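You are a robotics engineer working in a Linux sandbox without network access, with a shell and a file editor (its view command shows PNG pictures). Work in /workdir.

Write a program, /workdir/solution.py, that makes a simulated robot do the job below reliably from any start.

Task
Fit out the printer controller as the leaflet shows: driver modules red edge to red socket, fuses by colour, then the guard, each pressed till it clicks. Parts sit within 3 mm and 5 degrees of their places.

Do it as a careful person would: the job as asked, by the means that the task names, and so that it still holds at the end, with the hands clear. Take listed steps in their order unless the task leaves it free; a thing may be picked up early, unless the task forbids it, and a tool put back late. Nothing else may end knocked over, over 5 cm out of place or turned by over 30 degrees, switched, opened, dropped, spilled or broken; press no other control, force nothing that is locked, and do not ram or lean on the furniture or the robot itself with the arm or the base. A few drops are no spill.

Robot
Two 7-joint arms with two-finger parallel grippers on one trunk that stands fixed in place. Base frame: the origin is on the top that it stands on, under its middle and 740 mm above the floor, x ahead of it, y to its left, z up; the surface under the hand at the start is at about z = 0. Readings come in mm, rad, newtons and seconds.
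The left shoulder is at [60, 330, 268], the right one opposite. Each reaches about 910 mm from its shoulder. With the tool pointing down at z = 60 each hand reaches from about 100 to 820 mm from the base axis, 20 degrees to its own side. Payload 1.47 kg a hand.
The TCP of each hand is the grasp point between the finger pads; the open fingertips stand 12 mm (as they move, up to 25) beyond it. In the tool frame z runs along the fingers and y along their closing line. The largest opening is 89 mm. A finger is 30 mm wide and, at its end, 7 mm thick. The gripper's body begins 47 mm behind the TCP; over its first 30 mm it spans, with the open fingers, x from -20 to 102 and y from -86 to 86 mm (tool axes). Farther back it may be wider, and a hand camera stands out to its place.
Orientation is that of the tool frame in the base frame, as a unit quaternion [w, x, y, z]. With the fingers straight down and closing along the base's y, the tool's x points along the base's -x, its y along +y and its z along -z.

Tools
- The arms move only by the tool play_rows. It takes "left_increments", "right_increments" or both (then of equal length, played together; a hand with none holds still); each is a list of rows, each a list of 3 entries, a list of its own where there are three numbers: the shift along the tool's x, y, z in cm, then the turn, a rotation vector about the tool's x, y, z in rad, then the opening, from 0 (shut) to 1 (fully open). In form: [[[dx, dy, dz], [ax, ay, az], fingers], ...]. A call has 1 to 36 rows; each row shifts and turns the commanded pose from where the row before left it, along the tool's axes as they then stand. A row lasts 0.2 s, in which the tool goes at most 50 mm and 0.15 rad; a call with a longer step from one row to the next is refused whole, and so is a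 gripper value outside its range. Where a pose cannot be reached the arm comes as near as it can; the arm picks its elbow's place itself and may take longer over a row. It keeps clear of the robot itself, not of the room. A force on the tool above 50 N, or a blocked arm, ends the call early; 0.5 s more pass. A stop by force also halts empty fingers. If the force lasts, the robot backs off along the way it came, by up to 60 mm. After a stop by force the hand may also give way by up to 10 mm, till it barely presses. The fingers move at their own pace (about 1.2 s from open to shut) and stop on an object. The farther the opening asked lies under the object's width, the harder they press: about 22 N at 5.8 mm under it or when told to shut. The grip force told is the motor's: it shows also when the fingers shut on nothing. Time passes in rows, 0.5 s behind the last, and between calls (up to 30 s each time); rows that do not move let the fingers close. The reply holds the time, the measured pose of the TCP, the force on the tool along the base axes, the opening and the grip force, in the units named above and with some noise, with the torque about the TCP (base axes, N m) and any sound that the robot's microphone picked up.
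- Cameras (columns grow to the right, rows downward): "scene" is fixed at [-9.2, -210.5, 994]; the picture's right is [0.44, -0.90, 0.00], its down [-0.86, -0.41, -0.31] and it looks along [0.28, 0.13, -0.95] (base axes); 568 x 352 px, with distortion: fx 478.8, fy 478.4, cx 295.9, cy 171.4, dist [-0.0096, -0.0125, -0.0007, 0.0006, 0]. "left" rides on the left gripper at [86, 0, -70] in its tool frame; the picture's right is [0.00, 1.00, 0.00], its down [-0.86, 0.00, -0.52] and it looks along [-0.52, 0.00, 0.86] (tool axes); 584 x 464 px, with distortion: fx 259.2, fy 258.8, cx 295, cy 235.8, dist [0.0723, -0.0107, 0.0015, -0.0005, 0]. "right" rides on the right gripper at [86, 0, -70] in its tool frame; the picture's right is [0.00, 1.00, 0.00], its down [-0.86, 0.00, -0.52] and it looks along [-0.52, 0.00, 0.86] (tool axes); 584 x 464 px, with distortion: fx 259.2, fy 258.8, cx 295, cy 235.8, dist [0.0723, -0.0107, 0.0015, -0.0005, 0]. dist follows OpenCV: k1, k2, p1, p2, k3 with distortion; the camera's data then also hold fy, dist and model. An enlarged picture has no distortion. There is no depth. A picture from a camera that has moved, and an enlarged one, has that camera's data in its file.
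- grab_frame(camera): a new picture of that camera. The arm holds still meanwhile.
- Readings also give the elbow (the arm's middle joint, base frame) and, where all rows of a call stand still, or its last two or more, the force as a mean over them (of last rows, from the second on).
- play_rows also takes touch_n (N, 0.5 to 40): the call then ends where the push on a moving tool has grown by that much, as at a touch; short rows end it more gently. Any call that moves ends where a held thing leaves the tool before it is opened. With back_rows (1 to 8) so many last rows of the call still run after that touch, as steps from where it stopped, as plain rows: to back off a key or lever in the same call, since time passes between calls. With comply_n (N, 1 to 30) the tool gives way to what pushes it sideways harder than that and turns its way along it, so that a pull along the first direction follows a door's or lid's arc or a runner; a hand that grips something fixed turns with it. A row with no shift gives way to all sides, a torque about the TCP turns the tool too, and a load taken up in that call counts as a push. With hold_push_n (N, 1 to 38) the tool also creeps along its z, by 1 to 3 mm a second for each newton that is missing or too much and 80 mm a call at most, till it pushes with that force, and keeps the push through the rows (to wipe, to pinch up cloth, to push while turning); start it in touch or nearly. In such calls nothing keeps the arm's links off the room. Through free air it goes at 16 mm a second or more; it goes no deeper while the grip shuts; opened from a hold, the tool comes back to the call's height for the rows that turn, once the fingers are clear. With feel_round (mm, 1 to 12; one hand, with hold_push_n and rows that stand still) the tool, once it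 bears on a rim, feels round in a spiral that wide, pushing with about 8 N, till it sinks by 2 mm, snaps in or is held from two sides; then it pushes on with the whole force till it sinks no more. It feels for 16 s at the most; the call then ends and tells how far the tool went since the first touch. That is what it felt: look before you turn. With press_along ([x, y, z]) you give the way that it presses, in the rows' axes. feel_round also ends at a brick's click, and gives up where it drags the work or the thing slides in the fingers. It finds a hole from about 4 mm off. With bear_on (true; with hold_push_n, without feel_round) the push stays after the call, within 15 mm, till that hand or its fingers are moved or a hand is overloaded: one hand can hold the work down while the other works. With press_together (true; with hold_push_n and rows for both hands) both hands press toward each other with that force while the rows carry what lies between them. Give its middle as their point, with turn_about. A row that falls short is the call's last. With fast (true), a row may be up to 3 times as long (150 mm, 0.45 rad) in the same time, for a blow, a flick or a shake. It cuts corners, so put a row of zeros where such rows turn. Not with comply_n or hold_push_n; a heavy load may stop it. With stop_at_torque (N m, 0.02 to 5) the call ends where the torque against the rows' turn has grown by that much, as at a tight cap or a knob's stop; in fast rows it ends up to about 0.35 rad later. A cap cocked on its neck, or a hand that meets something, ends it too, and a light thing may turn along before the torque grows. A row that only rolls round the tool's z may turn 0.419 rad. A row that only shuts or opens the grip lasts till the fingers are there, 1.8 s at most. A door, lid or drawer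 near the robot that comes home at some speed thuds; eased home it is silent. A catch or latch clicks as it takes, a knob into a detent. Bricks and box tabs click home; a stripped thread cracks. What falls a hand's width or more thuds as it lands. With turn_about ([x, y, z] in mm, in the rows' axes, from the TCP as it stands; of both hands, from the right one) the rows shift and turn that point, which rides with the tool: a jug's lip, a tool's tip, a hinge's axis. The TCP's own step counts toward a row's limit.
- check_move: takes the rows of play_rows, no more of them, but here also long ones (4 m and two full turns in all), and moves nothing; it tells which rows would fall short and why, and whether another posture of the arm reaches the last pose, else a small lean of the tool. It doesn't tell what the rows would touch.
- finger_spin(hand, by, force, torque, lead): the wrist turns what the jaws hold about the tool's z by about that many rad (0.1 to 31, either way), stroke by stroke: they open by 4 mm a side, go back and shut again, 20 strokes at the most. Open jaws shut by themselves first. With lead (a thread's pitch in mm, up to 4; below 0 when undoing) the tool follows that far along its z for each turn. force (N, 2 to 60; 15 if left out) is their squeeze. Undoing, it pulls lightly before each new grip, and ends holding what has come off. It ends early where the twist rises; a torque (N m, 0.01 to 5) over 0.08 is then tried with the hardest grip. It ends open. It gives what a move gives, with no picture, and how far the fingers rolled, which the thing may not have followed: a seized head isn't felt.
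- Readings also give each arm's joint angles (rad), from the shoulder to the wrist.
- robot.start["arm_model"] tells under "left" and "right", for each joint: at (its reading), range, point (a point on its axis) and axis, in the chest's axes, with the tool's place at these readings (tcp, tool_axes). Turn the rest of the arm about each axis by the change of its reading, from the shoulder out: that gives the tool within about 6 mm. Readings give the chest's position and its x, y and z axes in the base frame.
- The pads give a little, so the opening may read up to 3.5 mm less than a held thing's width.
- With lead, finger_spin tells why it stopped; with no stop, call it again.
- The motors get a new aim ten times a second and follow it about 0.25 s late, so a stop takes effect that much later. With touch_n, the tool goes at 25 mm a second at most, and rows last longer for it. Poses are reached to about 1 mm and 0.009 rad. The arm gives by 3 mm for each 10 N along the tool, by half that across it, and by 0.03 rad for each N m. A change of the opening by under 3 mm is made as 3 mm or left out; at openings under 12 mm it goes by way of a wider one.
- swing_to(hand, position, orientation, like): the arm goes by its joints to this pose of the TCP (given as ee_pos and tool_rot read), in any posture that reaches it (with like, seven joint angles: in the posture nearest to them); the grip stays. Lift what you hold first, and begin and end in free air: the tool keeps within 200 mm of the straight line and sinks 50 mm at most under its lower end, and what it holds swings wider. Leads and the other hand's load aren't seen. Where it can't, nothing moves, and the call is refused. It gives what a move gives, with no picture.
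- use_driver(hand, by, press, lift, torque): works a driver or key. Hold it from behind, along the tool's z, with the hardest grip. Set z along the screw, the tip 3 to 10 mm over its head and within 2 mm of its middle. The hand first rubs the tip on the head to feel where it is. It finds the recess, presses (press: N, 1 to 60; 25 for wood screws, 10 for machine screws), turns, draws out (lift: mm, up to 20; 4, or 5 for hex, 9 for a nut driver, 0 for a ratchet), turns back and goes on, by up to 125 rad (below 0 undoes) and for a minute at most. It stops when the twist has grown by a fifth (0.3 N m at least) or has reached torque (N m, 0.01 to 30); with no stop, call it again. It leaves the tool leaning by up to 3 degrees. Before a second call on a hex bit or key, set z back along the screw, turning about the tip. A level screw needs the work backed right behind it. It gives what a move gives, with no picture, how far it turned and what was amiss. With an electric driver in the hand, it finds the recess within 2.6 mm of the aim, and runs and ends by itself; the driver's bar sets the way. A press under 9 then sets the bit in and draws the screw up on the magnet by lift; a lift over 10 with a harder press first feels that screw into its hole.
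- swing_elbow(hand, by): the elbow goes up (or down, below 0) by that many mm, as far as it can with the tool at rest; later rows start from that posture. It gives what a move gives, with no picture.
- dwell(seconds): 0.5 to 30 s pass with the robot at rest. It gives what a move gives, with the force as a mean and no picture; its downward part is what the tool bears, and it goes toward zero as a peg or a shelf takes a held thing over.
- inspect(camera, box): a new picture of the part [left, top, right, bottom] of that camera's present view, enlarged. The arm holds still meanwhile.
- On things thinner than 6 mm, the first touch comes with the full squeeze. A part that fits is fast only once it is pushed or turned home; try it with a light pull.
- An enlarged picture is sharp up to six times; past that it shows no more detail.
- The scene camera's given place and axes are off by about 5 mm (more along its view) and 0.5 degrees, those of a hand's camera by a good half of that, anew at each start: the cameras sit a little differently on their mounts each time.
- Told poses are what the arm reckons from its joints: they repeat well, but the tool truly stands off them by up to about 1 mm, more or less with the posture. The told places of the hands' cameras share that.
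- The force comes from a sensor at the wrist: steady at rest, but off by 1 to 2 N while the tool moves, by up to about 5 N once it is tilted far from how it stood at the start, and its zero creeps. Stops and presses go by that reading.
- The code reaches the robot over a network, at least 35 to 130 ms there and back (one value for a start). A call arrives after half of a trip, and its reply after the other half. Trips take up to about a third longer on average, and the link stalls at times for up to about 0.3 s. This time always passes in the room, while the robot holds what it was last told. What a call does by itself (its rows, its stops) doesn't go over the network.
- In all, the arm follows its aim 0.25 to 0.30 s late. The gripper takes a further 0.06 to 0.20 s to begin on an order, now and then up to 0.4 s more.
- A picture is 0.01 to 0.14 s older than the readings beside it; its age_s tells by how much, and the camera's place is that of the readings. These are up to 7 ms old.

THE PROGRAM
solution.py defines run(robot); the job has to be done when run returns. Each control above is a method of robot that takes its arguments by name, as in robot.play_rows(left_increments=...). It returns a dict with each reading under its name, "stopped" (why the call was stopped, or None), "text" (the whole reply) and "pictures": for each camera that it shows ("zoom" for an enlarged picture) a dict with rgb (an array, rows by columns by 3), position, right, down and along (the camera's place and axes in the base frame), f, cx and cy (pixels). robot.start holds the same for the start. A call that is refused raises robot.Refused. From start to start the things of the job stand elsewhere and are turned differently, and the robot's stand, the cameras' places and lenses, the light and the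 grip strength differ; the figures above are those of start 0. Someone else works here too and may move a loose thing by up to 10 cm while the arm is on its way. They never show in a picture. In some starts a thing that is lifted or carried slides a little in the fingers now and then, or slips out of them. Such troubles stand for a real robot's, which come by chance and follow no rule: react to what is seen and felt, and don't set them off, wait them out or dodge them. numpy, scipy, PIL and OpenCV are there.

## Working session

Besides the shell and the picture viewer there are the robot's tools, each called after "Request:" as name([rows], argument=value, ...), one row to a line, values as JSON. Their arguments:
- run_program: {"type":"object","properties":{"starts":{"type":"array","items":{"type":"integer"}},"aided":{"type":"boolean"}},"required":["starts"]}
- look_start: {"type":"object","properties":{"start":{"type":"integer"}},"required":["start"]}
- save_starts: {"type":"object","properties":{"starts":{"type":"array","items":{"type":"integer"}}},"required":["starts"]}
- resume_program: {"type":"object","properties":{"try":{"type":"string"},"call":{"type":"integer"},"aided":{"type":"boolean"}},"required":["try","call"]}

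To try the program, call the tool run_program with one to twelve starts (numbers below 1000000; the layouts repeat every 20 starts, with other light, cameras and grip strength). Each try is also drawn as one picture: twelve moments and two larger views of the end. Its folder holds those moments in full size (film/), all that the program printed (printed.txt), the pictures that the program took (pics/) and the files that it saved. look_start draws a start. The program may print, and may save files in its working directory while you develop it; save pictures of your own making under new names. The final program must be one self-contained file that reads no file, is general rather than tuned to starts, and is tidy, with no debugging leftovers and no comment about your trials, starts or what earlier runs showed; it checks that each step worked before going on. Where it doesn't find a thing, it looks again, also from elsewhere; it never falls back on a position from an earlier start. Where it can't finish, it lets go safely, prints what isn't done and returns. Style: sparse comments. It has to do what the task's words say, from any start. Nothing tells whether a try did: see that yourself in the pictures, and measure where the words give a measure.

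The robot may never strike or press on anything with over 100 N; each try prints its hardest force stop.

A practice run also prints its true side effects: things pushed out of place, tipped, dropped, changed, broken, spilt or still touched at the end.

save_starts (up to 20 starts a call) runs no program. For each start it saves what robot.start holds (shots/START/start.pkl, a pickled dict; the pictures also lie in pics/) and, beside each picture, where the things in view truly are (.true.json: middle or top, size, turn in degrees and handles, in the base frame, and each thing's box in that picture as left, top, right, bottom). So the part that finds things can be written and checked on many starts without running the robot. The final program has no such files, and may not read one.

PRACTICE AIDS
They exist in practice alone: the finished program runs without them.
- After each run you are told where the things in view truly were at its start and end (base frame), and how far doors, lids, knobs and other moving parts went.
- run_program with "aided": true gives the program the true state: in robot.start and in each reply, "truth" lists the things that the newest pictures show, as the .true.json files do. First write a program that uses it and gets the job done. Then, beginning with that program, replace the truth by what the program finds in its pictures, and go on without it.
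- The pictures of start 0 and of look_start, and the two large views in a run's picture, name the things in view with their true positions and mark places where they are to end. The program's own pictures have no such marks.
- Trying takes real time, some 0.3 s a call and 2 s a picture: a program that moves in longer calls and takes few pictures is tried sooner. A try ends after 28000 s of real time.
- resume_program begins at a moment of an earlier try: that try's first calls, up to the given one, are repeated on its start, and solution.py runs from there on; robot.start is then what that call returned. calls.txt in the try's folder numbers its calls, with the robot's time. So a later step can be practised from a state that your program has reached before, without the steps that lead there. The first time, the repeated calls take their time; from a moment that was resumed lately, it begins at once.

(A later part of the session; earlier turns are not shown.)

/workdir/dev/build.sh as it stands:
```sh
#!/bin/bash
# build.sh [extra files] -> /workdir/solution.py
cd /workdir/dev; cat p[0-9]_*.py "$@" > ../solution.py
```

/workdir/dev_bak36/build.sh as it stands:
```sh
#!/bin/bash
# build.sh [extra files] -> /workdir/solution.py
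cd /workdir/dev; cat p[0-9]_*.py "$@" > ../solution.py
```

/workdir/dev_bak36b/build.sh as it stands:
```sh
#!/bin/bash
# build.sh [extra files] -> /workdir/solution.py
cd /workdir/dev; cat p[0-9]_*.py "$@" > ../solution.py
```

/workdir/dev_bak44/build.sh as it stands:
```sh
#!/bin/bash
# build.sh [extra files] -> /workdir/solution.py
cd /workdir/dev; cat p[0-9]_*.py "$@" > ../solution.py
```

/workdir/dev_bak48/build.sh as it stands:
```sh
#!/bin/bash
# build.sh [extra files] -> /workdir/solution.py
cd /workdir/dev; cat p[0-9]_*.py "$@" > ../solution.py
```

```bash
cd /workdir/dev; cat p4_arm.py p5_task.py
```

```text
# ---------------------------------------------------------------- arms

DOWN = np.diag([-1.0, 1, -1])
LENS, SIGHT = np.array([86.0, 0, -70]), unit(np.array([-0.518, 0, 0.8555]))
MOUNT = pose(np.c_[Y, np.cross(SIGHT, Y), SIGHT], LENS)
WIDEST = 88.9
# Joint angles: elbow up and wrist straight; the right arm with its shoulder turned out of the left hand's way.
HOME, ASIDE = (0, -0.6, 0, 2.1, 0, 1.7, 0), (0.9, -1.16, -0.96, 1.87, -0.95, 1.97, -0.96)


def fingertip(width):
    """How far the fingertips stand beyond the TCP."""
    return (55 ** 2 - (width / 2 - 9) ** 2) ** 0.5 - 29.5


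def finger_boxes(width, opening):
    """The room that the fingers take up between two openings."""
    tip = fingertip(width)
    return np.array([box for side in (-1, 1) for box in (
        [0, side * ((width + opening) / 4 + 3.5), tip - 19, 15, (opening - width) / 4 + 3.5, 19],
        [0, side * (opening / 2 + 11), tip - 27, 9, 4.5, 20])])


def hand_boxes(width, opening):
    return np.vstack([finger_boxes(width, opening), [0, 0, -41, 24, opening / 2 + 46, 37],
                      [62, 0, -76, 42, 30, 17], [0, 0, -165, 52, 58, 88]])


def sight_boxes(width):
    """What the hand's own camera sees of the hand."""
    return np.vstack([finger_boxes(width, width)] + [[0, side * (width / 2 + 27), -44, 19, 19, 34] for side in (-1, 1)])


class Arm:
    def __init__(self, robot, side):
        self.robot, self.side, self.sign = robot, side, 1 if side == "left" else -1
        self.shoulder = np.array([60, 330 * self.sign, 268])
        self.mount, self.gains, self.opening, self.clicks, self.middle = MOUNT, None, WIDEST, 0, 0.0
        self.read(robot.start)
        self.aim = self.pose

    def read(self, reply):
        self.stopped = reply.get("stopped")
        value = {key[len(self.side) + 1:]: reply[key] for key in reply if key.startswith(self.side + "_")}
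        self.pose = pose(Rotation.from_quat(np.roll(value["tool_rot"], -1)).as_matrix(), value["ee_pos"])
        self.width, self.force, self.joints = value["width"], np.array(value["wrist_force"]), value["joint angles"]
        self.clicks += "snap" in str(reply.get("heard"))

    @property
    def gripping(self):
        return self.width > self.opening + 1.5

    @property
    def twisted(self):
        return self.joints[5] < 0.15 or max(np.abs(self.joints)[[2, 4]]) > 1.4

    def heading(self, points):
        out = points - self.shoulder
        return np.arctan2(out[..., 1], out[..., 0])

    def posture(self, tools):
        """The tool's lean as a rotation vector, and its twist: 0 with the camera away from the shoulder."""
        lean = align(-Z, tools[..., :3, 2])
        side = np.einsum("...ji,...j->...i", lean, tools[..., :3, 0])
        twist = np.arctan2(side[..., 1], side[..., 0]) - self.heading(tools[..., :3, 3])
        return turn_vector(lean), (twist + np.pi) % (2 * np.pi) - np.pi

    def flips(self, tools):
        """Whether the tool leans so far away from the shoulder that the wrist would flip over."""
        out = (tools[:, :3, 3] - self.shoulder) * (1, 1, 0)
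        along, across = np.sum(tools[:, :3, 2] * unit(out), 1), np.cross(tools[:, :3, 2], unit(out))[:, 2]
        return along - np.abs(across) > (norm(out, axis=1) - 300) / 400 + 0.1

    def tool(self, points, twist, lean=0 * Z):
        return pose(turn(lean) @ turn(np.multiply.outer(self.heading(points) + twist + np.pi, Z)) @ DOWN, points)

    def wrists(self, tools):
        """Where the wrist is: it stands out towards the shoulder."""
        back = tools[:, :3, 3] - 247 * tools[:, :3, 2]
        inward = unit((self.shoulder - back) * (1, 1, 0))
        return back + 76 * np.einsum("nij,nj->ni", align(-Z, tools[:, :3, 2]), inward)

    def cramped(self, tools):
        """From 0 to 1, how near the elbow comes to being fully folded."""
        return ramp(norm(self.wrists(tools) - self.shoulder, axis=1), 105, 75)

    def clearance(self, tools, boxes, obstacles, cap=3.0):
        """As clearance, with the wrist."""
        wrists = pose(tools[:, :3, :3], self.wrists(tools))
        return np.minimum(clearance(tools, boxes, obstacles, cap),
                          clearance(wrists, np.array([[0, 0, 0, 48, 48, 48.0]]), obstacles, cap))

    def rows(self, goals, step, swing):
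        rows, T = [], self.aim
        for goal in goals:
            way, spin = goal[:3, 3] - T[:3, 3], turn_vector(T[:3, :3].T @ goal[:3, :3])
            n = int(max(norm(way) / step, norm(spin) / swing)) + 1
            for k in range(n):
                R = T[:3, :3] @ turn(spin * k / n)
                rows.append([(way @ R / n / 10).tolist(), (spin / n).tolist(), self.opening / WIDEST])
            T = goal
        return rows

    def still(self, count):
        return [[[0, 0, 0], [0, 0, 0], self.opening / WIDEST]] * count

    def play(self, rows, **options):
        for k in range(0, len(rows), 36):
            self.read(self.robot.play_rows(**{self.side + "_increments": rows[k:k + 36]}, **options))
            if self.stopped:
                break
        return not self.stopped

    def move(self, *goals, step=40, swing=0.14, **options):
        """Plays rows through the goals. The aim follows the pose that the robot was told to hold."""
        start = self.aim
        self.play(self.rows(goals, step, swing) + self.still(2), **options)
        self.aim = goals[-1]
        if self.stopped:
            way = unit(goals[-1][:3, 3] - start[:3, 3])
            self.aim = shift(way * (way @ (self.pose - self.aim)[:3, 3])) @ self.aim
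        off, turned = apart(self.aim, self.pose)
        astray = (off > 1.8 or turned > 0.9) and (self.stopped or norm(self.force) < 6)
        if astray or "the measured one" in str(self.stopped):
            self.aim = self.pose
        return not self.stopped and off < 9

    def bear(self, force, rest):
        """Steps the aim till the tool pushes down that hard and nothing pushes it aside. `rest` is the free reading."""
        for _ in range(14):
            felt = self.force - rest
            if abs(felt[2] - force) < 0.6 + 0.05 * force and norm(felt[:2]) < 2 + 0.1 * force:
                break
            step = np.r_[np.clip(felt[:2] / 9, -0.6, 0.6), np.clip((felt[2] - force) / 2.8, -1.6, 3)]
            self.move(shift(step) @ self.aim, step=1)

    def feel_round(self):
        self.play(self.still(10), hold_push_n=20, feel_round=2.5, press_along=(-self.aim[2, :3]).tolist())
        self.aim = self.pose

    def jaws(self, opening):
        self.opening = float(np.clip(opening, 0, WIDEST))
        return self.play(self.still(4))

    def tool_at(self, joints):
        model, T = self.robot.start["arm_model"][self.side], shift(self.robot.start["chest position"])
        for axis, point, change in zip(model["axis"], model["point"], joints - model["at"]):
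            T = T @ shift(point) @ pose(turn(np.multiply(axis, change))) @ inv(shift(point))
        return T @ pose(np.transpose(model["tool_axes"]), model["tcp"])

    def swing(self, posture):
        """Goes into a posture by the joints, in short swings high above the table."""
        for joints in np.linspace(self.joints, posture, 6)[1:]:
            while self.tool_at(joints)[2, 3] <= 300 and joints[3] > 1.2:
                joints[3] -= 0.1
            T = self.tool_at(joints)
            if T[2, 3] > 300:
                with contextlib.suppress(self.robot.Refused):
                    self.read(self.robot.swing_to(
                        hand=self.side, position=T[:3, 3].tolist(), like=joints.tolist(),
                        orientation=np.roll(Rotation.from_matrix(T[:3, :3]).as_quat(), 1).tolist()))
        self.aim = self.pose

    def reaches(self, *goals):
        reply = self.robot.check_move(**{self.side + "_increments": self.rows(goals, 400, 0.8)})
        return not reply.get(self.side + " hand would fall short")

    def zoom(self, point, span):
        """An enlarged picture that spans about that many mm round the point."""
        eye = self.pose @ self.mount
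        q = apply(inv(eye), point)
        size = np.array([584, 464])
        half = np.clip(span / 2 / q[2] * 259 / 232, 1 / 6, 0.84) * size / 2
        flat = q[:2] / q[2]
        middle = np.clip(flat * (1 + 0.07 * min(flat @ flat, 1.5)) * 259 + size / 2, half, size - half)
        box = np.r_[middle - half, middle + half].round().astype(int).tolist()
        picture = self.robot.inspect(camera=self.side, box=box)["pictures"]["zoom"]
        if self.gains is None:
            self.gains = balance(View(picture, eye, 1, []))
        return View(picture, eye, self.gains, [(self.pose, sight_boxes(self.width))])


def calibrate(tools, sightings):
    """The camera's mount and the controller's pose, from its poses as seen from several tool poses."""
    points = grid((-60, 60), (-30, 30), (0, 9))
    first = tools[0] @ MOUNT @ sightings[0]

    def unpack(x):
        return MOUNT @ pose(turn(x[3:6] / 100), x[:3]), nudge(first, x[6:] / (1, 1, 1, 100, 100, 100), 0 * Z)

    def misses(x):
        mount, T = unpack(x)
        gaps = [apply(at @ mount @ seen, points) - apply(T, points) for at, seen in zip(tools, sightings)]
        return np.r_[np.ravel(gaps) / 0.5, x[:3] / 3, x[3:6] / 1.2, (T - LYING[CONTROLLER])[2] * (300, 300, 0, 3)]

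    fit = least_squares(misses, np.zeros(12), loss="soft_l1")
    return *unpack(fit.x), np.sqrt(np.mean(fit.fun[:-10] ** 2)) / 2


# ---------------------------------------------------------------- grips

Grip = collections.namedtuple("Grip", "hold opening pose")


@functools.cache
def grips(model, index):
    """For one of the model's holds: poses of the part in the tool frame, and how poor each grip is."""
    hold = model.holds[index]
    tip, spins = fingertip(hold.size[hold.axis]), turn(np.outer(rad(np.arange(0, 360, 5)), Y))
    turns = np.concatenate([spins, HALF_TURN[:3, :3] @ spins]) @ align(EYE[hold.axis], Y)
    offsets = grid((-15, -12, -9, -5, 0, 5, 9, 12, 15), [0], tip - np.arange(-5, 11, 0.75))
    face = grid(*[[0] if k == hold.axis else np.linspace(-0.45, 0.45, 8) for k in range(3)]) * hold.size
    face = (face @ turns.transpose(0, 2, 1))[:, None] + offsets[:, None]
    patch = ramp(np.minimum(15 - np.abs(face[..., 0]), tip - face[..., 2]), 0, 2.2).mean(-1)
    poses = pose(turns[:, None], offsets - (turns @ hold.centre)[:, None])
    costs = hold.cost + 1.5 * (1 - patch) ** 2 + 0.002 * offsets[:, 0] ** 2 + 0.01 * (tip - offsets[:, 2])
    return poses[patch > 0.18], costs[patch > 0.18]


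def backed_off(tools, by):
    """The tool poses moved as nearly upwards as the plane of the pads allows."""
    closing = tools[..., :3, 1]
    return shift(unit(Z - closing * closing[..., 2:]) * by) @ tools


def centred(T, hold, middle):
    """A part's pose in the tool frame after the jaws have squared it and brought it to their middle."""
    axis = T[:3, hold.axis]
    T = nudge(T, np.r_[0, 0, 0, turn_vector(align(axis, Y * np.sign(axis[1])))], hold.centre)
    return shift(Y * (middle - apply(T, hold.centre)[1])) @ T


def levelled(T, hold):
    """A part's pose with a hold's axis made level, where it nearly is: the jaws will square it."""
    axis = T[:3, hold.axis]
    return nudge(T, np.r_[0, 0, 0, turn_vector(align(axis, axis * (1, 1, abs(axis[2]) > 0.14)))], hold.centre)


# ---------------------------------------------------------------- the job

class Trouble(Exception):
    """Something is not as planned or as last seen."""


STATIONS = {"left": [(270, 0, -120), (330, 250, 0), (330, -160, 0), (520, 230, 0), (400, 60, 90), (240, 180, -90)],
            "right": [(300, -190, 60), (260, -90, -30), (290, -400, 150), (330, -520, 0), (400, -380, -60)]}
# Where parts are set down: in the middle, one that slips stays clear of the shoulder, the leaflet and the table's edge.
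SPOTS = {"left": grid(np.arange(325, 506, 30), np.arange(210, 391, 30), [0]),
         "right": grid(np.arange(240, 421, 45), np.arange(-600, -350, 45), [0])}
PARKING = {"left": (260, 600, 340), "right": (230, -660, 340)}


class Scene:
    """What is known of the table, and how an arm moves over it and looks at it."""

    def __init__(self, robot):
        self.left, self.right = Arm(robot, "left"), Arm(robot, "right")
        self.arm, self.big, self.loose, self.fitted, self.held = self.right, {}, [], {}, None

    def things(self):
        return [*self.big.values(), *self.loose, *self.fitted.values()]

    def obstacles(self, without=None):
        return [TABLE] + [(t.pose, t.model.bulk) for t in self.things() if t is not without]

    def sights(self, views, thing=None):
        """The views with all other things in the way."""
        shapes = [t.shape for t in self.things() + [self.held] if t and t is not thing]
        return [view.past(shapes) for view in views]

    def missing(self):
        """The models of the parts for the arm at work that are not accounted for."""
        models = collections.Counter(model for model, _ in STEPS if (model is GUARD) == (self.arm is self.right))
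        return list(models - collections.Counter(thing.model for thing in self.things() + [self.held] if thing))

    def route(self, start, goal, load=None):
        """Tool poses that lead from over one pose to over another, above all that stands on the table."""
        arm, share = self.arm, np.linspace(0, 1, 25)
        (lean, twist), (last_lean, last_twist) = arm.posture(start), arm.posture(goal)
        if abs(twist) > rad(160):
            # Near half a turn, only the last joint tells which way round the wrist is wound.
            twist = twist % (2 * np.pi) - 2 * np.pi * (arm.sign * arm.joints[6] < 0)
        points = start[:3, 3] + np.outer(share, (goal - start)[:3, 3])
        # The way bends round the arm's own shoulder: what fell there would be out of reach.
        out = (points - arm.shoulder) * (1, 1, 0)
        radii = norm(out, axis=1)
        least = np.minimum(np.minimum(radii[0] + 400 * share, radii[-1] + 400 * share[::-1]), 220)
        line = arm.tool(points + unit(out) * np.maximum(least - radii, 0)[:, None],
                        twist + share * (last_twist - twist), lean + np.outer(share, last_lean - lean))
        hand = hand_boxes(0, arm.opening + 10)
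        load = load or self.held
        low = lowest(line, hand)
        if load:
            low = np.minimum(low, lowest(line @ load.local, load.model.bulk))
        floors = np.array([55, 95, 140, 200, 290] if LEAFLET in self.big else [290])
        ways = raised(line, np.maximum(floors[:, None] - low, 0))
        tools, obstacles = ways.reshape(-1, 4, 4), [thing.shape for thing in self.big.values()]
        gaps = arm.clearance(tools, hand, obstacles, 15)
        if load:
            gaps = np.minimum(gaps, clearance(tools @ load.local, load.model.bulk, obstacles, 15))
        levels = ((gaps < 14).reshape(len(floors), -1).T * np.arange(1, len(floors) + 1)).max(1)
        if levels.max() < len(floors):
            return list(ways[maximum_filter1d(levels, 7), np.arange(len(line))][::3])
        return None

    def go(self, *goals, **options):
        if not self.arm.move(*goals, **options):
            raise Trouble(f"the {self.arm.side} arm was stopped: {self.arm.stopped or 'out of reach'}")

    def untwist(self, leaning=False):
        """Brings a twisted arm back to its usual posture, high above the table. A leaning tool may need the twist."""
        arm = self.arm
        if arm.twisted and (leaning or arm.pose[2, 2] < -0.95):
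            high = shift((340, 280 * arm.sign, 400) - arm.aim[:3, 3]) @ arm.aim
            for way in ([raised(arm.aim, 400 - arm.aim[2, 3])], self.route(arm.aim, high)):
                if way and arm.reaches(*way):
                    self.go(*way)
                    arm.swing(HOME)
                    return not arm.twisted
        return False

    def travel(self, goal):
        """Goes to the goal, feeling its way where that lies low. False if there is no way there."""
        self.untwist()
        way = self.route(self.arm.aim, goal)
        if not way or not self.arm.reaches(*way, goal):
            return self.untwist(leaning=True) and self.travel(goal)
        self.go(*way, step=30 if self.held else 45)
        if apart(way[-1], goal)[0] > 0.5:
            self.go(goal, step=5, touch_n=5)
        return True

    def park(self):
        arm, spot = self.arm, np.array(PARKING[self.arm.side], float)
        if not self.held:
            arm.opening = WIDEST
        if not any(self.travel(arm.tool(spot, twist * arm.sign)) for twist in rad([-90, 0, 90])):
            raise Trouble(f"the {arm.side} arm cannot get out of the way")
        if arm is self.right:
            arm.swing(ASIDE)

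    def use(self, arm):
        if arm is not self.arm:
            self.park()
            self.arm = arm
            if arm is self.right:
                arm.swing(HOME)

    def glimpses(self, point, span, thing=None, distance=215):
        """Pictures of a point from one side after another."""
        arm, shapes = self.arm, [t.shape for t in self.things() if t is not thing]
        if not self.held:
            arm.opening = WIDEST
        inward, count = unit((SPOTS[arm.side].mean(0) - point) * (1, 1, 0)), 0
        for aside, twist in itertools.product((0, 70), rad([-95, 10, 110, -45, 60, -140, 145]) * arm.sign):
            goal = arm.tool(point + aside * inward, twist) @ shift(-LENS - SIGHT * distance)
            way = unit(apply(goal, LENS) - point)
            seen = first_hit((point + 10 * way)[None], way[None], shapes)[0] > distance
            room = arm.clearance(goal[None], hand_boxes(0, arm.opening), self.obstacles(), 10)[0] > 8
            if count < 7 and seen and room and norm(goal[:2, 3] - arm.shoulder[:2]) > 175 and self.travel(goal):
                count += 1
                yield arm.zoom(point, span)

    def overviews(self):
        """Wide pictures from one station after another, once the big things have been found in them."""
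        arm, views = self.arm, []
        unseen = [CONTROLLER, LEAFLET, BOARD] if arm is self.left else [CONTROLLER]
        for x, y, twist in STATIONS[arm.side]:
            if self.travel(arm.tool(np.array([x, y, 330.0]), rad(twist))):
                views += [arm.zoom((x, y + side * arm.sign, 0), 380) for side in (130, -150)]
                for model in list(unseen):
                    others = [thing.shape for thing in self.big.values() if thing.model not in unseen]
                    T, share, score = locate(model, [view.past(others) for view in views])
                    if share > 0.45 and score > 13:
                        known = self.big.setdefault(model, Thing(model, T))
                        if max(apart(known.pose, T)) > 2.5:
                            known.pose = T
                        unseen.remove(model)
                # The guard, lying on the controller, washes out its colours.
                if not unseen or arm is self.right and len(views) > 4:
                    yield views
        if unseen:
            raise Trouble(f"the {unseen[0].name} is not to be seen")

    def sight_controller(self, view):
        """The controller's pose in the camera's frame, and its share of edges."""
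        controller = self.big[CONTROLLER]
        views = self.sights([view], controller)
        T = climb(CONTROLLER, controller.pose, views, UPRIGHT * (2, 2, 2, 0, 0, 0.015))[0]
        T = refit(CONTROLLER, T, views, UPRIGHT * (1, 1, 2, 0, 0, 0.01), 0.75, 4,
                  reaches=(4, 3, 2, 1.3, 0.8, 0.5), free=UPRIGHT)[0]
        # The fitted parts hide the right edges only if the camera is moved to suit the known controller.
        views[0].pose = controller.pose @ inv(T) @ view.pose
        T, share = fit_edges(CONTROLLER, controller.pose, views, (1, 0.7, 0.5, 0.5, 0.5))
        return inv(views[0].pose) @ T, share

    def calibrate(self):
        """Finds how the hand's camera sits on its mount by looking at the controller from several sides."""
        next(self.overviews())
        arm, controller, tools, sightings = self.arm, self.big[CONTROLLER], [], []
        for view in self.glimpses(controller.centre, 170, controller):
            sighting, share = self.sight_controller(view)
            if share > 0.6:
                tools.append(arm.pose)
                sightings.append(sighting)
            if len(tools) >= 3:
                mount, T, scatter = calibrate(tools, sightings)
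                if scatter < 0.15 * len(tools):
                    arm.mount, controller.pose = mount, T
                    return
        raise Trouble("the controller does not look the same from all sides")

    def coloured(self):
        """The known shapes whose colours could be taken for a part's."""
        prints = {CONTROLLER: grown(CONTROLLER.solid[2:], 2), LEAFLET: np.array([[0, 165, -45, 216, 140, 51.0]])}
        return [(t.pose, prints.get(t.model, grown(t.model.solid, 2)))
                for t in self.things() + [self.held] if t and t.model is not BOARD]

    def patches(self, views, colours):
        """The places of the blobs in the pictures, the largest first."""
        ground = [TABLE, self.big[BOARD].shape, self.big[CONTROLLER].shape]
        known = self.coloured() + [(t.pose, grown(t.model.solid, 8)) for t in self.big.values() if not colours]
        blobs = [blob for view in views for blob in view.blobs(colours, known, ground)]
        return [point for _, point in sorted(blobs, key=lambda blob: -blob[0])]

    def examine(self, near):
        """Measures the part that lies near a point and adds it to the loose ones."""
        views, models = [], self.missing()
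        for view in self.glimpses(near, 1.15 * max(model.span for model in models)):
            views += self.sights([view])
            if len(views) < 2:
                continue
            seen = spots(views, {model.colour for model in models}, near, self.coloured())
            finds = {model: find_part(model, seen[model.colour], views) for model in models if model.colour in seen}
            if not finds and len(views) > 2:
                return False
            model = max(finds, key=lambda model: merit(finds[model]), default=None)
            if model and finds[model][1] > max(0.9 - 0.1 * len(views), 0.4):
                self.loose.append(Thing(model, finds[model][0]))
                return True
        return False

    def survey(self, model):
        """Forgets the loose parts and finds them anew, looking on till one of the model is among them."""
        self.loose, visited, close = [], [], []
        colours = ["orange"] if model is GUARD else ["blue", "gold", "red"]
        for wide in self.overviews():
            # A module on its head shows little colour from afar, so plain specks get a closer look.
            seen = self.patches(wide[-2:], colours)
            for point in self.patches(wide[-2:], []):
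                if all(norm(point - other) > 25 for other in seen):
                    seen.append(point)
                    close.append(self.arm.zoom(point, 100))
            while self.missing() and len(visited) < 25:
                points = [point for point in self.patches(wide + close, colours)
                          if all(norm(point - other) > 9 for other in visited)]
                if not points:
                    break
                visited.append(points[0])
                self.examine(points[0])
            if any(thing.model is model for thing in self.loose):
                return
```

```bash
cd /workdir/dev; sed -n 1,260p p6_job.py
```

```text
# Where a grip leads: into the seat with the fingers upright or slanting, to standing, or to lying.
SEAT, SLANT, STAND, LAY = "seat", "slant", "stand", "lay"
STEEPEST = {SEAT: 6, SLANT: 30, STAND: 62, LAY: 62}
# The highest cost of a grip that is tried before the part has been dragged.
FAIR = 1.6
Plan = collections.namedtuple("Plan", "part grip aims")


class Planner(Scene):
    """Chooses grips and places. A part that cannot go straight to its seat is stood up or laid out first."""

    doubt, failed = 0.01, ()

    def free_spot(self, part):
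        spots, others = SPOTS[self.arm.side], [t.shape for t in self.things() if t is not part]
        room = clearance(pose(EYE, spots), np.array([[0, 0, 20, 1, 1, 20.0]]), others, part.model.span + 65)
        return spots[(room - 0.3 * norm(spots - spots.mean(0), axis=1) + rng.normal(0, 3, len(spots))).argmax()]

    def seats(self, model, seat):
        return self.big[CONTROLLER].pose @ shift(seat) @ np.array(model.turns)

    def places(self, part, seat, aim):
        """Poses in which a part may be left. One that stands on its head is also left to topple over."""
        model = part.model
        if aim in (SEAT, SLANT):
            return self.seats(model, seat)
        if aim == STAND and "fuse" in model.name:
            poses = np.array([self.big[BOARD].pose @ shift(stand) @ T for stand in STANDS for T in model.turns])
            others = [t.shape for t in self.things() if t is not part]
            return poses[clearance(raised(poses, 7), grown(model.solid, 2), others) > -1.6]
        middle, poses = self.free_spot(part), []
        rests = np.vstack([model.rests, unit(model.rests) * rad(130)]) if part.pose[2, 2] < -0.8 else model.rests
        for R in [EYE] if aim == STAND else turn(rests):
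            for heading in rad([-125, -90, -55, 55, 90, 125] if aim == STAND else [-120, -105, 90, 110]):
                T = pose(turn(Z * (self.arm.heading(middle) + heading - np.arctan2(R[1, 2], R[0, 2]))) @ R, middle)
                poses.append(raised(T, -lowest(T, model.solid)))
        return np.array(poses)

    def strain(self, tools, hand, obstacles, steepest):
        """How awkward and tight each tool pose is; inf where it will not do."""
        lean, twist = self.arm.posture(tools)
        lean, twist = np.degrees(norm(lean, axis=-1)), np.degrees(np.abs(twist))
        costs = np.where((lean < steepest) & (twist < 155), 0.2 * (lean / 60) ** 2 + 0.2 * (twist / 155) ** 4, np.inf)
        costs += 0.4 * self.arm.flips(tools) + self.arm.cramped(tools)
        for rise, least, weight in ((0, 0, 0.01), (2.5, 0.8, 0.2), (10, 0.8, 0.05), (25, 0.8, 0.05)):
            ok = np.isfinite(costs)
            gaps = self.arm.clearance(backed_off(tools[ok], rise), hand, obstacles)
            costs[ok] += np.where(gaps > least, weight * (3 - gaps), np.inf)
        return costs

    def options(self, part, seat, aim):
        """Grips by which a loose part can be picked up and left as aimed: cost, part, grip and place."""
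        model, obstacles = part.model, self.obstacles(part)
        if aim == SLANT and model is not GUARD and part.pose[2, 2] < 0.97:
            return
        places, steepest = self.places(part, seat, aim), STEEPEST[aim]
        for (index, hold), (spare, extra) in itertools.product(enumerate(model.holds), ((9, 0), (4.5, 0.3))):
            if aim in (SEAT, SLANT) and not hold.for_pressing or not len(places):
                continue
            poses, costs = grips(model, index)
            width = hold.size[hold.axis]
            hand = hand_boxes(width, width + spare)
            puts = raised(places, 1.5 * (aim == LAY))[:, None] @ inv(poses)
            ok = ((puts[..., 2, 2] < -np.cos(rad(steepest))) & (lowest(puts, hand[:4]) > 0)).any(0)
            poses, puts = poses[ok], puts[:, ok]
            picks = levelled(part.pose, hold) @ inv(poses)
            costs = costs[ok] + extra + self.strain(picks, hand, obstacles + [(part.pose, hold.keep_off)], 62)
            sights = (backed_off(picks, 25) @ MOUNT)[:, :3, 3] - part.centre
            costs += 0.3 * (first_hit(0 * sights + part.centre, sights, obstacles) < 1)
            costs += 0.4 * sum(alike(picks, tool) for tool in self.failed)
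            best = np.argsort(costs + rng.normal(0, 0.08, len(costs)))[:min(160, np.isfinite(costs).sum())]
            tools = puts[:, best].reshape(-1, 4, 4)
            total = costs[best] + self.strain(tools, hand, obstacles, steepest).reshape(len(places), -1)
            if aim == STAND and "fuse" in model.name:
                total += 0.5 * ramp(angle(tools[:, :3, :3] @ (LENS - 25 * Z), Z), 35, 70).reshape(total.shape)
            for p, g in np.argwhere(np.isfinite(total)):
                yield total[p, g], part, Grip(hold, width + spare, poses[best[g]]), places[p]

    def plan(self, parts, seat, aims, worst=np.inf):
        """The part and grip that get furthest towards the seat and that the arm can carry out."""
        arm = self.arm
        self.untwist()
        for k, aim in enumerate(aims):
            options = [option for part in parts for option in self.options(part, seat, aim)]
            options.sort(key=lambda option: option[0] + rng.normal(0, self.doubt))
            refused = np.zeros((0, 2, 4, 4))
            for cost, part, grip, place in options:
                if cost > (worst if aim == aims[-1] else 2.4) or len(refused) > 25:
                    break
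                pick, put = both = np.stack([levelled(part.pose, grip.hold), place]) @ inv(grip.pose)
                if alike(refused, both).all(1).any():
                    continue
                arm.opening = grip.opening
                there, on = self.route(arm.aim, pick), self.route(pick, put, Thing(part.model, grip.pose))
                if there and on and arm.reaches(*there, pick, *on, put):
                    return Plan(part, grip, aims[k:])
                refused = np.concatenate([refused, both[None]])
        return None

    def strokes(self, part):
        """Ways to drag a part by its top into free room with the shut fingers: cost, tool pose and shift."""
        arm, solid, obstacles, hand = self.arm, part.model.solid, self.obstacles(part), hand_boxes(0, 0)
        ways, twists = turn(np.outer(rad(np.arange(0, 360, 15)), Z)) @ X, rad(np.arange(-150, 151, 15))
        offsets = np.repeat([0 * Z, *ways[::3]], len(twists), 0)
        twists = np.resize(twists, len(offsets))
        tools = arm.tool(part.centre + 7 * offsets + 70 * Z, twists)
        for _ in range(8):
            tools = raised(tools, -clearance(tools, hand, [part.shape], 50))
        fit = arm.clearance(raised(tools, -1.5), hand, obstacles) > 0.5
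        tools, awkward = tools[fit], (0.2 * norm(offsets, axis=1) + 0.2 * (twists / 2.7) ** 4)[fit]
        for way, length in itertools.product(ways, (30, 60)):
            steps = shift(np.outer(np.linspace(3, length, 10), way))
            if not len(tools) or clearance(raised(steps @ part.pose, 1.5), solid, obstacles).min() < 0:
                continue
            end = part.centre + length * way
            ground = end - Z * first_hit(end[None], -Z[None], obstacles)
            crowded = np.mean(clearance(shift(ground + 25 * ways + 3 * Z), np.zeros((1, 6)), obstacles) < 0)
            cost = crowded + 0.3 * (1 - way @ unit(SPOTS[arm.side].mean(0) - part.centre)) + length / 600
            cost += 0.5 * (lowest(*part.shape) > ground[2] + 5)
            gaps = arm.clearance((steps[1::2, None] @ tools).reshape(-1, 4, 4), hand, obstacles).reshape(5, -1).min(0)
            for k in np.flatnonzero(gaps > 0.5):
                yield cost + awkward[k] + 0.1 * (3 - gaps[k]), tools[k], length * way


class Job(Planner):
    """Picks, carries, sets down and presses, and checks each step."""

    def __init__(self, robot):
        super().__init__(robot)
        self.course, self.stale, self.rest, self.worst = None, False, None, None
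        self.pressed, self.checked = {}, set()
        self.mishaps = Trouble, robot.Refused, ValueError, cv2.error

    def steer(self, goal, within=0.4):
        """Moves to a near goal. The joints stick a little, so a miss is mended by going up and down again."""
        self.go(goal, step=4, touch_n=4)
        for _ in range(5):
            miss = (goal - self.arm.pose)[:3, 3] * (1, 1, 0)
            if norm(miss) > within:
                aim = shift(0.4 * miss) @ self.arm.aim
                self.go(raised(aim, 5), aim, step=2.6)

    def sink(self, goal):
        """Moves slowly to the goal and eases off till the hand barely presses. True if a touch came first."""
        arm, self.rest = self.arm, self.arm.force
        arm.move(goal, step=1, touch_n=3.5)
        touched = bool(arm.stopped)
        for _ in range(3):
            if (arm.force - self.rest)[2] > 0.7:
                arm.move(raised(arm.aim, (arm.force - self.rest)[2] / 2.5), step=1)
        return touched

    def drag(self, part):
        """Drags a part that cannot be gripped well out into free room. False if there is no way to."""
        arm, arm.opening, refused = self.arm, 0, np.zeros((0, 4, 4))
        for _, first, stroke in sorted(self.strokes(part), key=lambda found: found[0] + rng.normal(0, self.doubt)):
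            if len(refused) > 25 or alike(refused, first).any():
                continue
            way = self.route(arm.aim, first)
            if way and arm.reaches(*way, first, shift(stroke) @ first) and self.travel(raised(first, 25)):
                self.steer(raised(first, 10), 0.6)
                if not self.sink(raised(arm.aim, (first - arm.pose)[2, 3] - 6.5)):
                    raise Trouble(f"the {part.model.name} is no longer where it was")
                arm.move(shift(stroke) @ arm.aim, step=3, hold_push_n=5)
                arm.aim = arm.pose
                self.go(raised(arm.aim, 25), step=5)
                self.loose.remove(part)
                self.examine(part.centre + stroke)
                return True
            refused = np.concatenate([refused, first[None]])
        return False

    def grasp(self, plan):
        arm, part, grip = self.arm, plan.part, plan.grip
        model, hold, arm.opening = part.model, grip.hold, grip.opening
        self.failed += (levelled(part.pose, hold) @ inv(grip.pose),)
        if not self.travel(backed_off(self.failed[-1], 25)):
            raise Trouble(f"there is no way to the {model.name}")
        views = self.sights([arm.zoom(part.centre, 0.75 * model.span)], part)
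        across = 2 * align(Z, part.centre - views[0].eye).T[:2]
        T, share = track(model, part.pose, views, np.vstack([np.c_[across, 0 * across], 0.05 * LEVEL[2]]))
        if share < 0.45 or apart(T, part.pose, model.centre)[0] > 3:
            raise Trouble(f"the {model.name} is no longer where it was")
        part.pose = T
        goal, width = levelled(part.pose, hold) @ inv(grip.pose), hold.size[hold.axis]
        fingers = finger_boxes(grip.opening, grip.opening)
        to_touch = clearance(backed_off(goal, -2)[None], fingers, self.obstacles(part))[0] < -0.2
        self.steer(backed_off(goal, 10), 0.6)
        if not self.sink(backed_off(arm.aim, -apart(arm.pose, goal)[0] - 3.5 * to_touch)) and to_touch:
            self.go(backed_off(arm.aim, 1.5), step=1)
        if apart(arm.pose, goal)[0] > 4.2 or (arm.pose - goal)[2, 3] > 2.5:
            raise Trouble(f"the fingers met something on their way to the {model.name}")
        arm.jaws(width - 10)
        if not -3 < arm.width - width < 1.5:
            raise Trouble(f"the fingers did not close squarely on the {model.name}")
        self.course, self.failed = plan, self.failed[:-1]

    def pick(self, plan):
        arm, part = self.arm, plan.part
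        self.grasp(plan)
        self.loose.remove(part)
        self.held = Thing(part.model, arm.pose @ centred(inv(arm.pose) @ part.pose, plan.grip.hold, arm.middle), arm)
        self.go(backed_off(arm.aim, 25), step=5)
        self.go(raised(arm.aim, 20), step=10)
        self.check_held()

    def look_at_held(self, lower=0):
        arm, part = self.arm, self.held
        points = [(apply(part.pose, point), span) for point, span in part.model.sights]
        lens = apply(arm.pose, LENS)
        return [arm.zoom(point - Z * lower, span) for point, span in points if norm(point - lens) < 160]

    def check_held(self, views=None, proof=0):
        """Measures anew how the part lies in the fingers. A slide is believed from a share of `proof` on."""
        arm, part, hold = self.arm, self.held, self.course.grip.hold
        if not arm.gripping:
            raise Trouble(f"the {part.model.name} has left the fingers")
        x, y, z = arm.pose[:3, :3].T
        slides = np.array([[*(2 * z), 0, 0, 0], [*(0.8 * x), 0, 0, 0], [*(0.4 * y), 0, 0, 0], [0, 0, 0, *(0.08 * y)]])
        squared = arm.pose @ centred(part.local, hold, arm.middle)
        T, share = track(part.model, squared, self.sights(views or self.look_at_held(), part), slides)
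        if share < 0.34:
            raise Trouble(f"the {part.model.name} does not lie in the fingers as it should")
        if share > 0.7:
            arm.middle += 0.5 * (apply(inv(arm.pose) @ T, hold.centre)[1] - arm.middle)
        moved = norm(apply(T, corners(part.model.bulk)) - apply(part.pose, corners(part.model.bulk)), axis=2).max()
        part.pose = T if moved > 0.4 and share > proof else arm.pose @ centred(part.local, hold, arm.middle)

    def let_go(self):
        arm = self.arm
        arm.jaws(max(self.course.grip.opening, arm.width + 4))
        self.held = None
        self.go(backed_off(arm.aim, 25), step=5)

    def check_base(self, base, views):
        """Measures anew where the controller or the board lies."""
        free = UPRIGHT if base.model is CONTROLLER else LEVEL
        T, share = refit(base.model, base.pose, self.sights(views, base), free * (1.8, 1.8, 0.4, 0, 0, 0.008),
                         tries=20, reaches=(3, 2, 1.3, 0.8, 0.5, 0.4), free=free, firmness=3)
        if share < 0.4:
            raise Trouble(f"the {base.model.name} is no longer where it was")
        base.pose = T

    def line_up(self, base, local):
        """Brings the held part just over its place on a big thing, judging both in the same pictures."""
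        arm, part = self.arm, self.held
        for look in range(3):
            views = self.look_at_held(12 * (look == 0))
            self.check_held(views, 0.78 * (look > 0))
            self.check_base(base, views)
            over = raised(base.pose @ local, part.model.prongs + (7 if part.model is GUARD else 3))
            if norm((over - part.pose)[:2, 3]) > 0.5 or max(apart(over, part.pose)) > 1.3:
                goal = over @ inv(part.local)
                if apart(goal, arm.pose)[1] > 6:
                    raise Trouble(f"the {part.model.name} has turned in the fingers")
                self.steer(goal)
            elif look:
                break
        return base.pose @ local
```

```bash
cd /workdir/dev; sed -n 260,500p p6_job.py
```

```text
    def height_over(self, place):
        return (self.held.pose - place)[2, 3]

    def leave(self):
        """Lets go of a part that has been set down, and sees how it has come to lie."""
        near = self.held.centre
        self.let_go()
        if not self.examine(near):
            raise Trouble("the part is not where it was set down")

    def lay(self, place):
        self.check_held()
        self.steer(raised(place, 7) @ inv(self.held.local), 2)
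        self.sink(raised(self.arm.aim, -self.height_over(place) - 3))
        if self.height_over(place) > 5:
            raise Trouble(f"the {self.held.model.name} met something as it was set down")
        self.leave()

    def stand_fuse(self, place):
        """Sets the fuse into a stand, probing across the slot. The first touch tells how far off it was seen."""
        arm, part, board = self.arm, self.held, self.big[BOARD]
        place, rim = self.line_up(board, inv(board.pose) @ place), part.model.prongs
        for k, offset in enumerate((0, 0, 0.7, -0.7, 1.4, -1.4, 2.1, -2.1)):
            if k:
                self.go(raised(arm.aim, 3), step=3)
                self.steer(raised(place, rim + 3) @ shift(Y * offset) @ inv(part.local), 0.3)
            self.sink(raised(arm.aim, -self.height_over(place) - 0.5))
            if self.height_over(place) < 3:
                return self.leave()
            if not k:
                sight, error = part.centre - apply(arm.pose, LENS), rim + 0.3 - self.height_over(place)
                part.pose = shift(sight / sight[2] * np.clip(error, -1.5, 1.5)) @ part.pose
        self.course = self.course._replace(aims=[LAY])
        raise Trouble("the fuse does not go into the stand")

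    def holds_fast(self):
        """Tries with a light pull whether the held part is stuck. A full pull would lift the controller."""
        arm = self.arm
        if arm.move(raised(arm.aim, 5), step=0.7, touch_n=3.5):
            return False
        arm.bear(1, self.rest)
        return True

    def insert(self, place, seat):
        """Presses the held part into its seat and lets go. On the rim it first feels round for the holes."""
        arm, part, controller = self.arm, self.held, self.big[CONTROLLER]
        local, prongs = inv(controller.pose) @ place, part.model.prongs
        for attempt in range(3):
            place, clicks = self.line_up(controller, local), arm.clicks
            self.sink(raised(arm.aim, -self.height_over(place) - 1))
            if self.height_over(place) > prongs + 4:
                break
            arm.bear(6, self.rest)
            if self.height_over(place) > prongs - 2 - 0.7 * attempt:
                arm.bear(1, self.rest)
                arm.feel_round()
            entered = self.height_over(place) < prongs - 2 and apart(part.pose, place)[0] < prongs - 1
            if entered and arm.clicks == clicks:
                arm.bear(19, self.rest)
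            arm.bear(1, self.rest)
            if arm.clicks > clicks or entered and self.holds_fast():
                self.fitted[seat], self.pressed[seat] = Thing(part.model, place, controller), arm.clicks > clicks
                return self.let_go()
            self.go(raised(arm.aim, prongs + 6), step=3)
        self.course = self.course._replace(aims=[STAND, LAY])
        raise Trouble(f"the {part.model.name} does not click home")

    def deliver(self, seat):
        """Leaves the held part as far on its way as the grip allows."""
        arm, part = self.arm, self.held
        hand = hand_boxes(arm.width, self.course.grip.opening)
        for aim in self.course.aims:
            places = self.places(part, seat, aim)
            tools = places @ inv(part.local)
            costs = self.strain(raised(tools, 2.5), hand, self.obstacles(), STEEPEST[aim] + 6)
            for k in np.argsort(costs + rng.normal(0, self.doubt, len(costs)))[:np.isfinite(costs).sum()]:
                way = self.route(arm.aim, tools[k])
                if way and arm.reaches(*way, tools[k]) and self.travel(raised(tools[k], part.model.prongs + 22)):
                    if aim in (SEAT, SLANT):
                        return self.insert(places[k], seat)
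                    if aim == STAND and "fuse" in part.model.name:
                        return self.stand_fuse(places[k])
                    return self.lay(places[k])
        self.put_aside()

    def reach_over(self, point):
        """Brings the TCP to a point with the fingers straight down, at any twist that gets there."""
        if not any(self.travel(self.arm.tool(point, twist)) for twist in rad([0, 60, -60, 120, -120])):
            raise Trouble(f"the {self.arm.side} arm finds no way")

    def put_aside(self):
        """Sets down by touch a part that is held in an unknown or useless way."""
        height = self.held.model.span + 10
        self.reach_over(self.free_spot(self.held) + Z * height)
        self.sink(raised(self.arm.aim, 22 - height))
        self.held.pose = self.arm.pose @ shift(Z * 20)
        self.leave()

    def take(self, model, seat):
        """Picks up a part of the model or, where none can be gripped, makes room for that."""
        if self.stale or not any(part.model is model for part in self.loose):
            self.survey(model)
        self.stale, parts = False, [part for part in self.loose if part.model is model]
        seats = self.seats(model, seat)
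        there = [part for part in parts if any(np.less(apart(part.pose, T), (5, 10)).all() for T in seats)]
        if there or not parts:
            # In its seat a part is easily overlooked among the controller's own colours.
            self.loose = [part for part in self.loose if part not in there]
            self.fitted[seat] = Thing(model, there[0].pose if there else seats[0], self.big[CONTROLLER])
            return
        plan = self.plan(parts, seat, [SEAT, SLANT] + [STAND, LAY] * (model is not GUARD), self.worst)
        self.worst += 0.3 * (not plan)
        if not plan and model is not GUARD:
            if any(self.drag(part) for part in parts):
                return
            near = [other for other in self.loose if any(norm(other.centre - part.centre) < 45 for part in parts)]
            plan = self.plan(near, seat, [LAY])
        if not plan:
            raise Trouble(f"the {model.name} cannot be gripped where it lies")
        self.pick(plan)
        self.worst = FAIR

    def is_home(self, seat):
        """Measures from two sides how a part sits in its seat. One that is not there counts as loose again."""
        part, controller, views = self.fitted[seat], self.big[CONTROLLER], []
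        model = part.model
        for view in self.glimpses(part.centre, 1.3 * model.span, part):
            if model is not GUARD:
                before = controller.pose
                self.check_base(controller, [view])
                for earlier in views:
                    earlier.pose = controller.pose @ inv(before) @ earlier.pose
            views.append(view)
            if len(views) < 2:
                continue
            sights = self.sights(views, part)
            T, share = track(model, part.pose, sights, np.eye(6) * (1, 1, 3, 0.04, 0.04, 0.02))
            T, score = way_round(model, fit_edges(model, T, sights, (0.6, 0.4), firmness=0.3)[0], sights)
            place = min(self.seats(model, seat), key=lambda place: apart(T, place)[1])
            (off, turned), high = apart(T, place), (T - place)[2, 3]
            if share > 0.5 and score > 0 and high < model.prongs - 1.5 and off < model.prongs and turned < 12:
                part.pose = T
                return high < 1.6 and turned < 4.2 and (off < 2.9 or model is GUARD)
            if len(views) > 3:
                break
        del self.fitted[seat]
        raise Trouble(f"the {model.name} is not in its seat")

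    def secure(self, seat):
        """Makes sure that a part is home. One that is not, or has not clicked, is gripped anew and pressed."""
        part = self.fitted[seat]
        for attempt in range(3):
            if self.is_home(seat) and (attempt or self.pressed.get(seat)):
                return
            plan = self.plan([part], seat, [SEAT, SLANT])
            if plan:
                self.grasp(plan)
                self.arm.bear(21, self.rest)
                self.arm.bear(1, self.rest)
                self.pressed[seat] = True
                self.let_go()
        raise Trouble(f"the {part.model.name} does not go home")

    def back_away(self):
        """Rises clear of the table and of the other arm, with what the fingers still hold."""
        arm = self.arm
        arm.aim = arm.pose
        if not (self.held and arm.gripping):
            self.held = None
            arm.jaws(arm.width + 5)
        if arm.pose[2, 3] < 150:
            arm.move(backed_off(arm.aim, 25), step=5)
            arm.move(raised(arm.aim, 30), step=10)
        away = (arm.pose[:3, 3] - arm.shoulder * (1, -1, 1)) * (1, 1, 0)
        if norm(away) < 220:
            arm.move(shift(50 * unit(away) + 15 * Z) @ arm.aim, step=5, touch_n=4)

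    def recover(self, model, seat):
        """Backs away and finds the big things anew. A part lost over its seat is first sought there."""
        if self.held and self.held.model is model and not self.arm.gripping:
            place = self.seats(model, seat)[0]
            if apart(self.held.pose, place)[0] < 40:
                self.fitted[seat] = Thing(model, place, self.big[CONTROLLER])
        self.back_away()
        if self.held and model is GUARD:
            self.put_aside()
        if self.held or seat in self.fitted:
            next(self.overviews())
        if self.held:
            try:
                self.check_held()
            except Trouble:
                self.put_aside()

    def fit(self, model, seat):
        """Gets one part home, trying anew after each trouble. False if it has to give up."""
        troubles, unsure, self.worst, self.failed = 0, False, FAIR, ()
        self.checked.discard(seat)
        for attempt in range(80):
            self.doubt = 0.01 + 0.015 * min(attempt, 20)
            try:
                if unsure:
                    self.recover(model, seat)
                unsure = False
                self.use(self.right if model is GUARD else self.left)
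                if self.arm.mount is MOUNT:
                    self.calibrate()
                if seat not in self.fitted and not self.held:
                    self.take(model, seat)
                if self.held:
                    self.deliver(seat)
                if seat in self.fitted:
                    self.secure(seat)
                    self.checked.add(seat)
                    return True
            except self.mishaps as trouble:
                print("trying again:", trouble)
                unsure, self.stale, troubles = True, True, troubles + 1
                if troubles > 30:
                    break
        return False

    def finish(self):
        """Sets down whatever is still held and takes the hand out of the way."""
        for step in (self.back_away, lambda: self.held and self.put_aside(), self.park):
            try:
                step()
            except self.mishaps as trouble:
                print("while leaving:", trouble)


def run(robot):
    job = Job(robot)
    # The small parts are all checked once more before the guard covers them.
    done = all(job.fit(model, seat) for model, seat in STEPS[:-1] + STEPS)
    job.finish()
    if done:
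        print("All parts and the guard are home.")
    else:
        print("Not done:", ", ".join(model.name for model, seat in STEPS if seat not in job.checked))
```

```bash
cd /workdir/dev; ./build.sh; cd ..; python -m py_compile solution.py && echo ok; awk 'length>120' solution.py | wc -l; wc -l solution.py; grep -n "truth\|open(\|pickle\|imwrite\|print(" solution.py; python -m pyflakes solution.py 2>&1 | head; cp solution.py /workdir/solution_final_a.py
```

```text
ok
0
1655 solution.py
1632:                print("trying again:", trouble)
1644:                print("while leaving:", trouble)
1653:        print("All parts and the guard are home.")
1655:        print("Not done:", ", ".join(model.name for model, seat in STEPS if seat not in job.checked))
python3.13: No module named pyflakes
```

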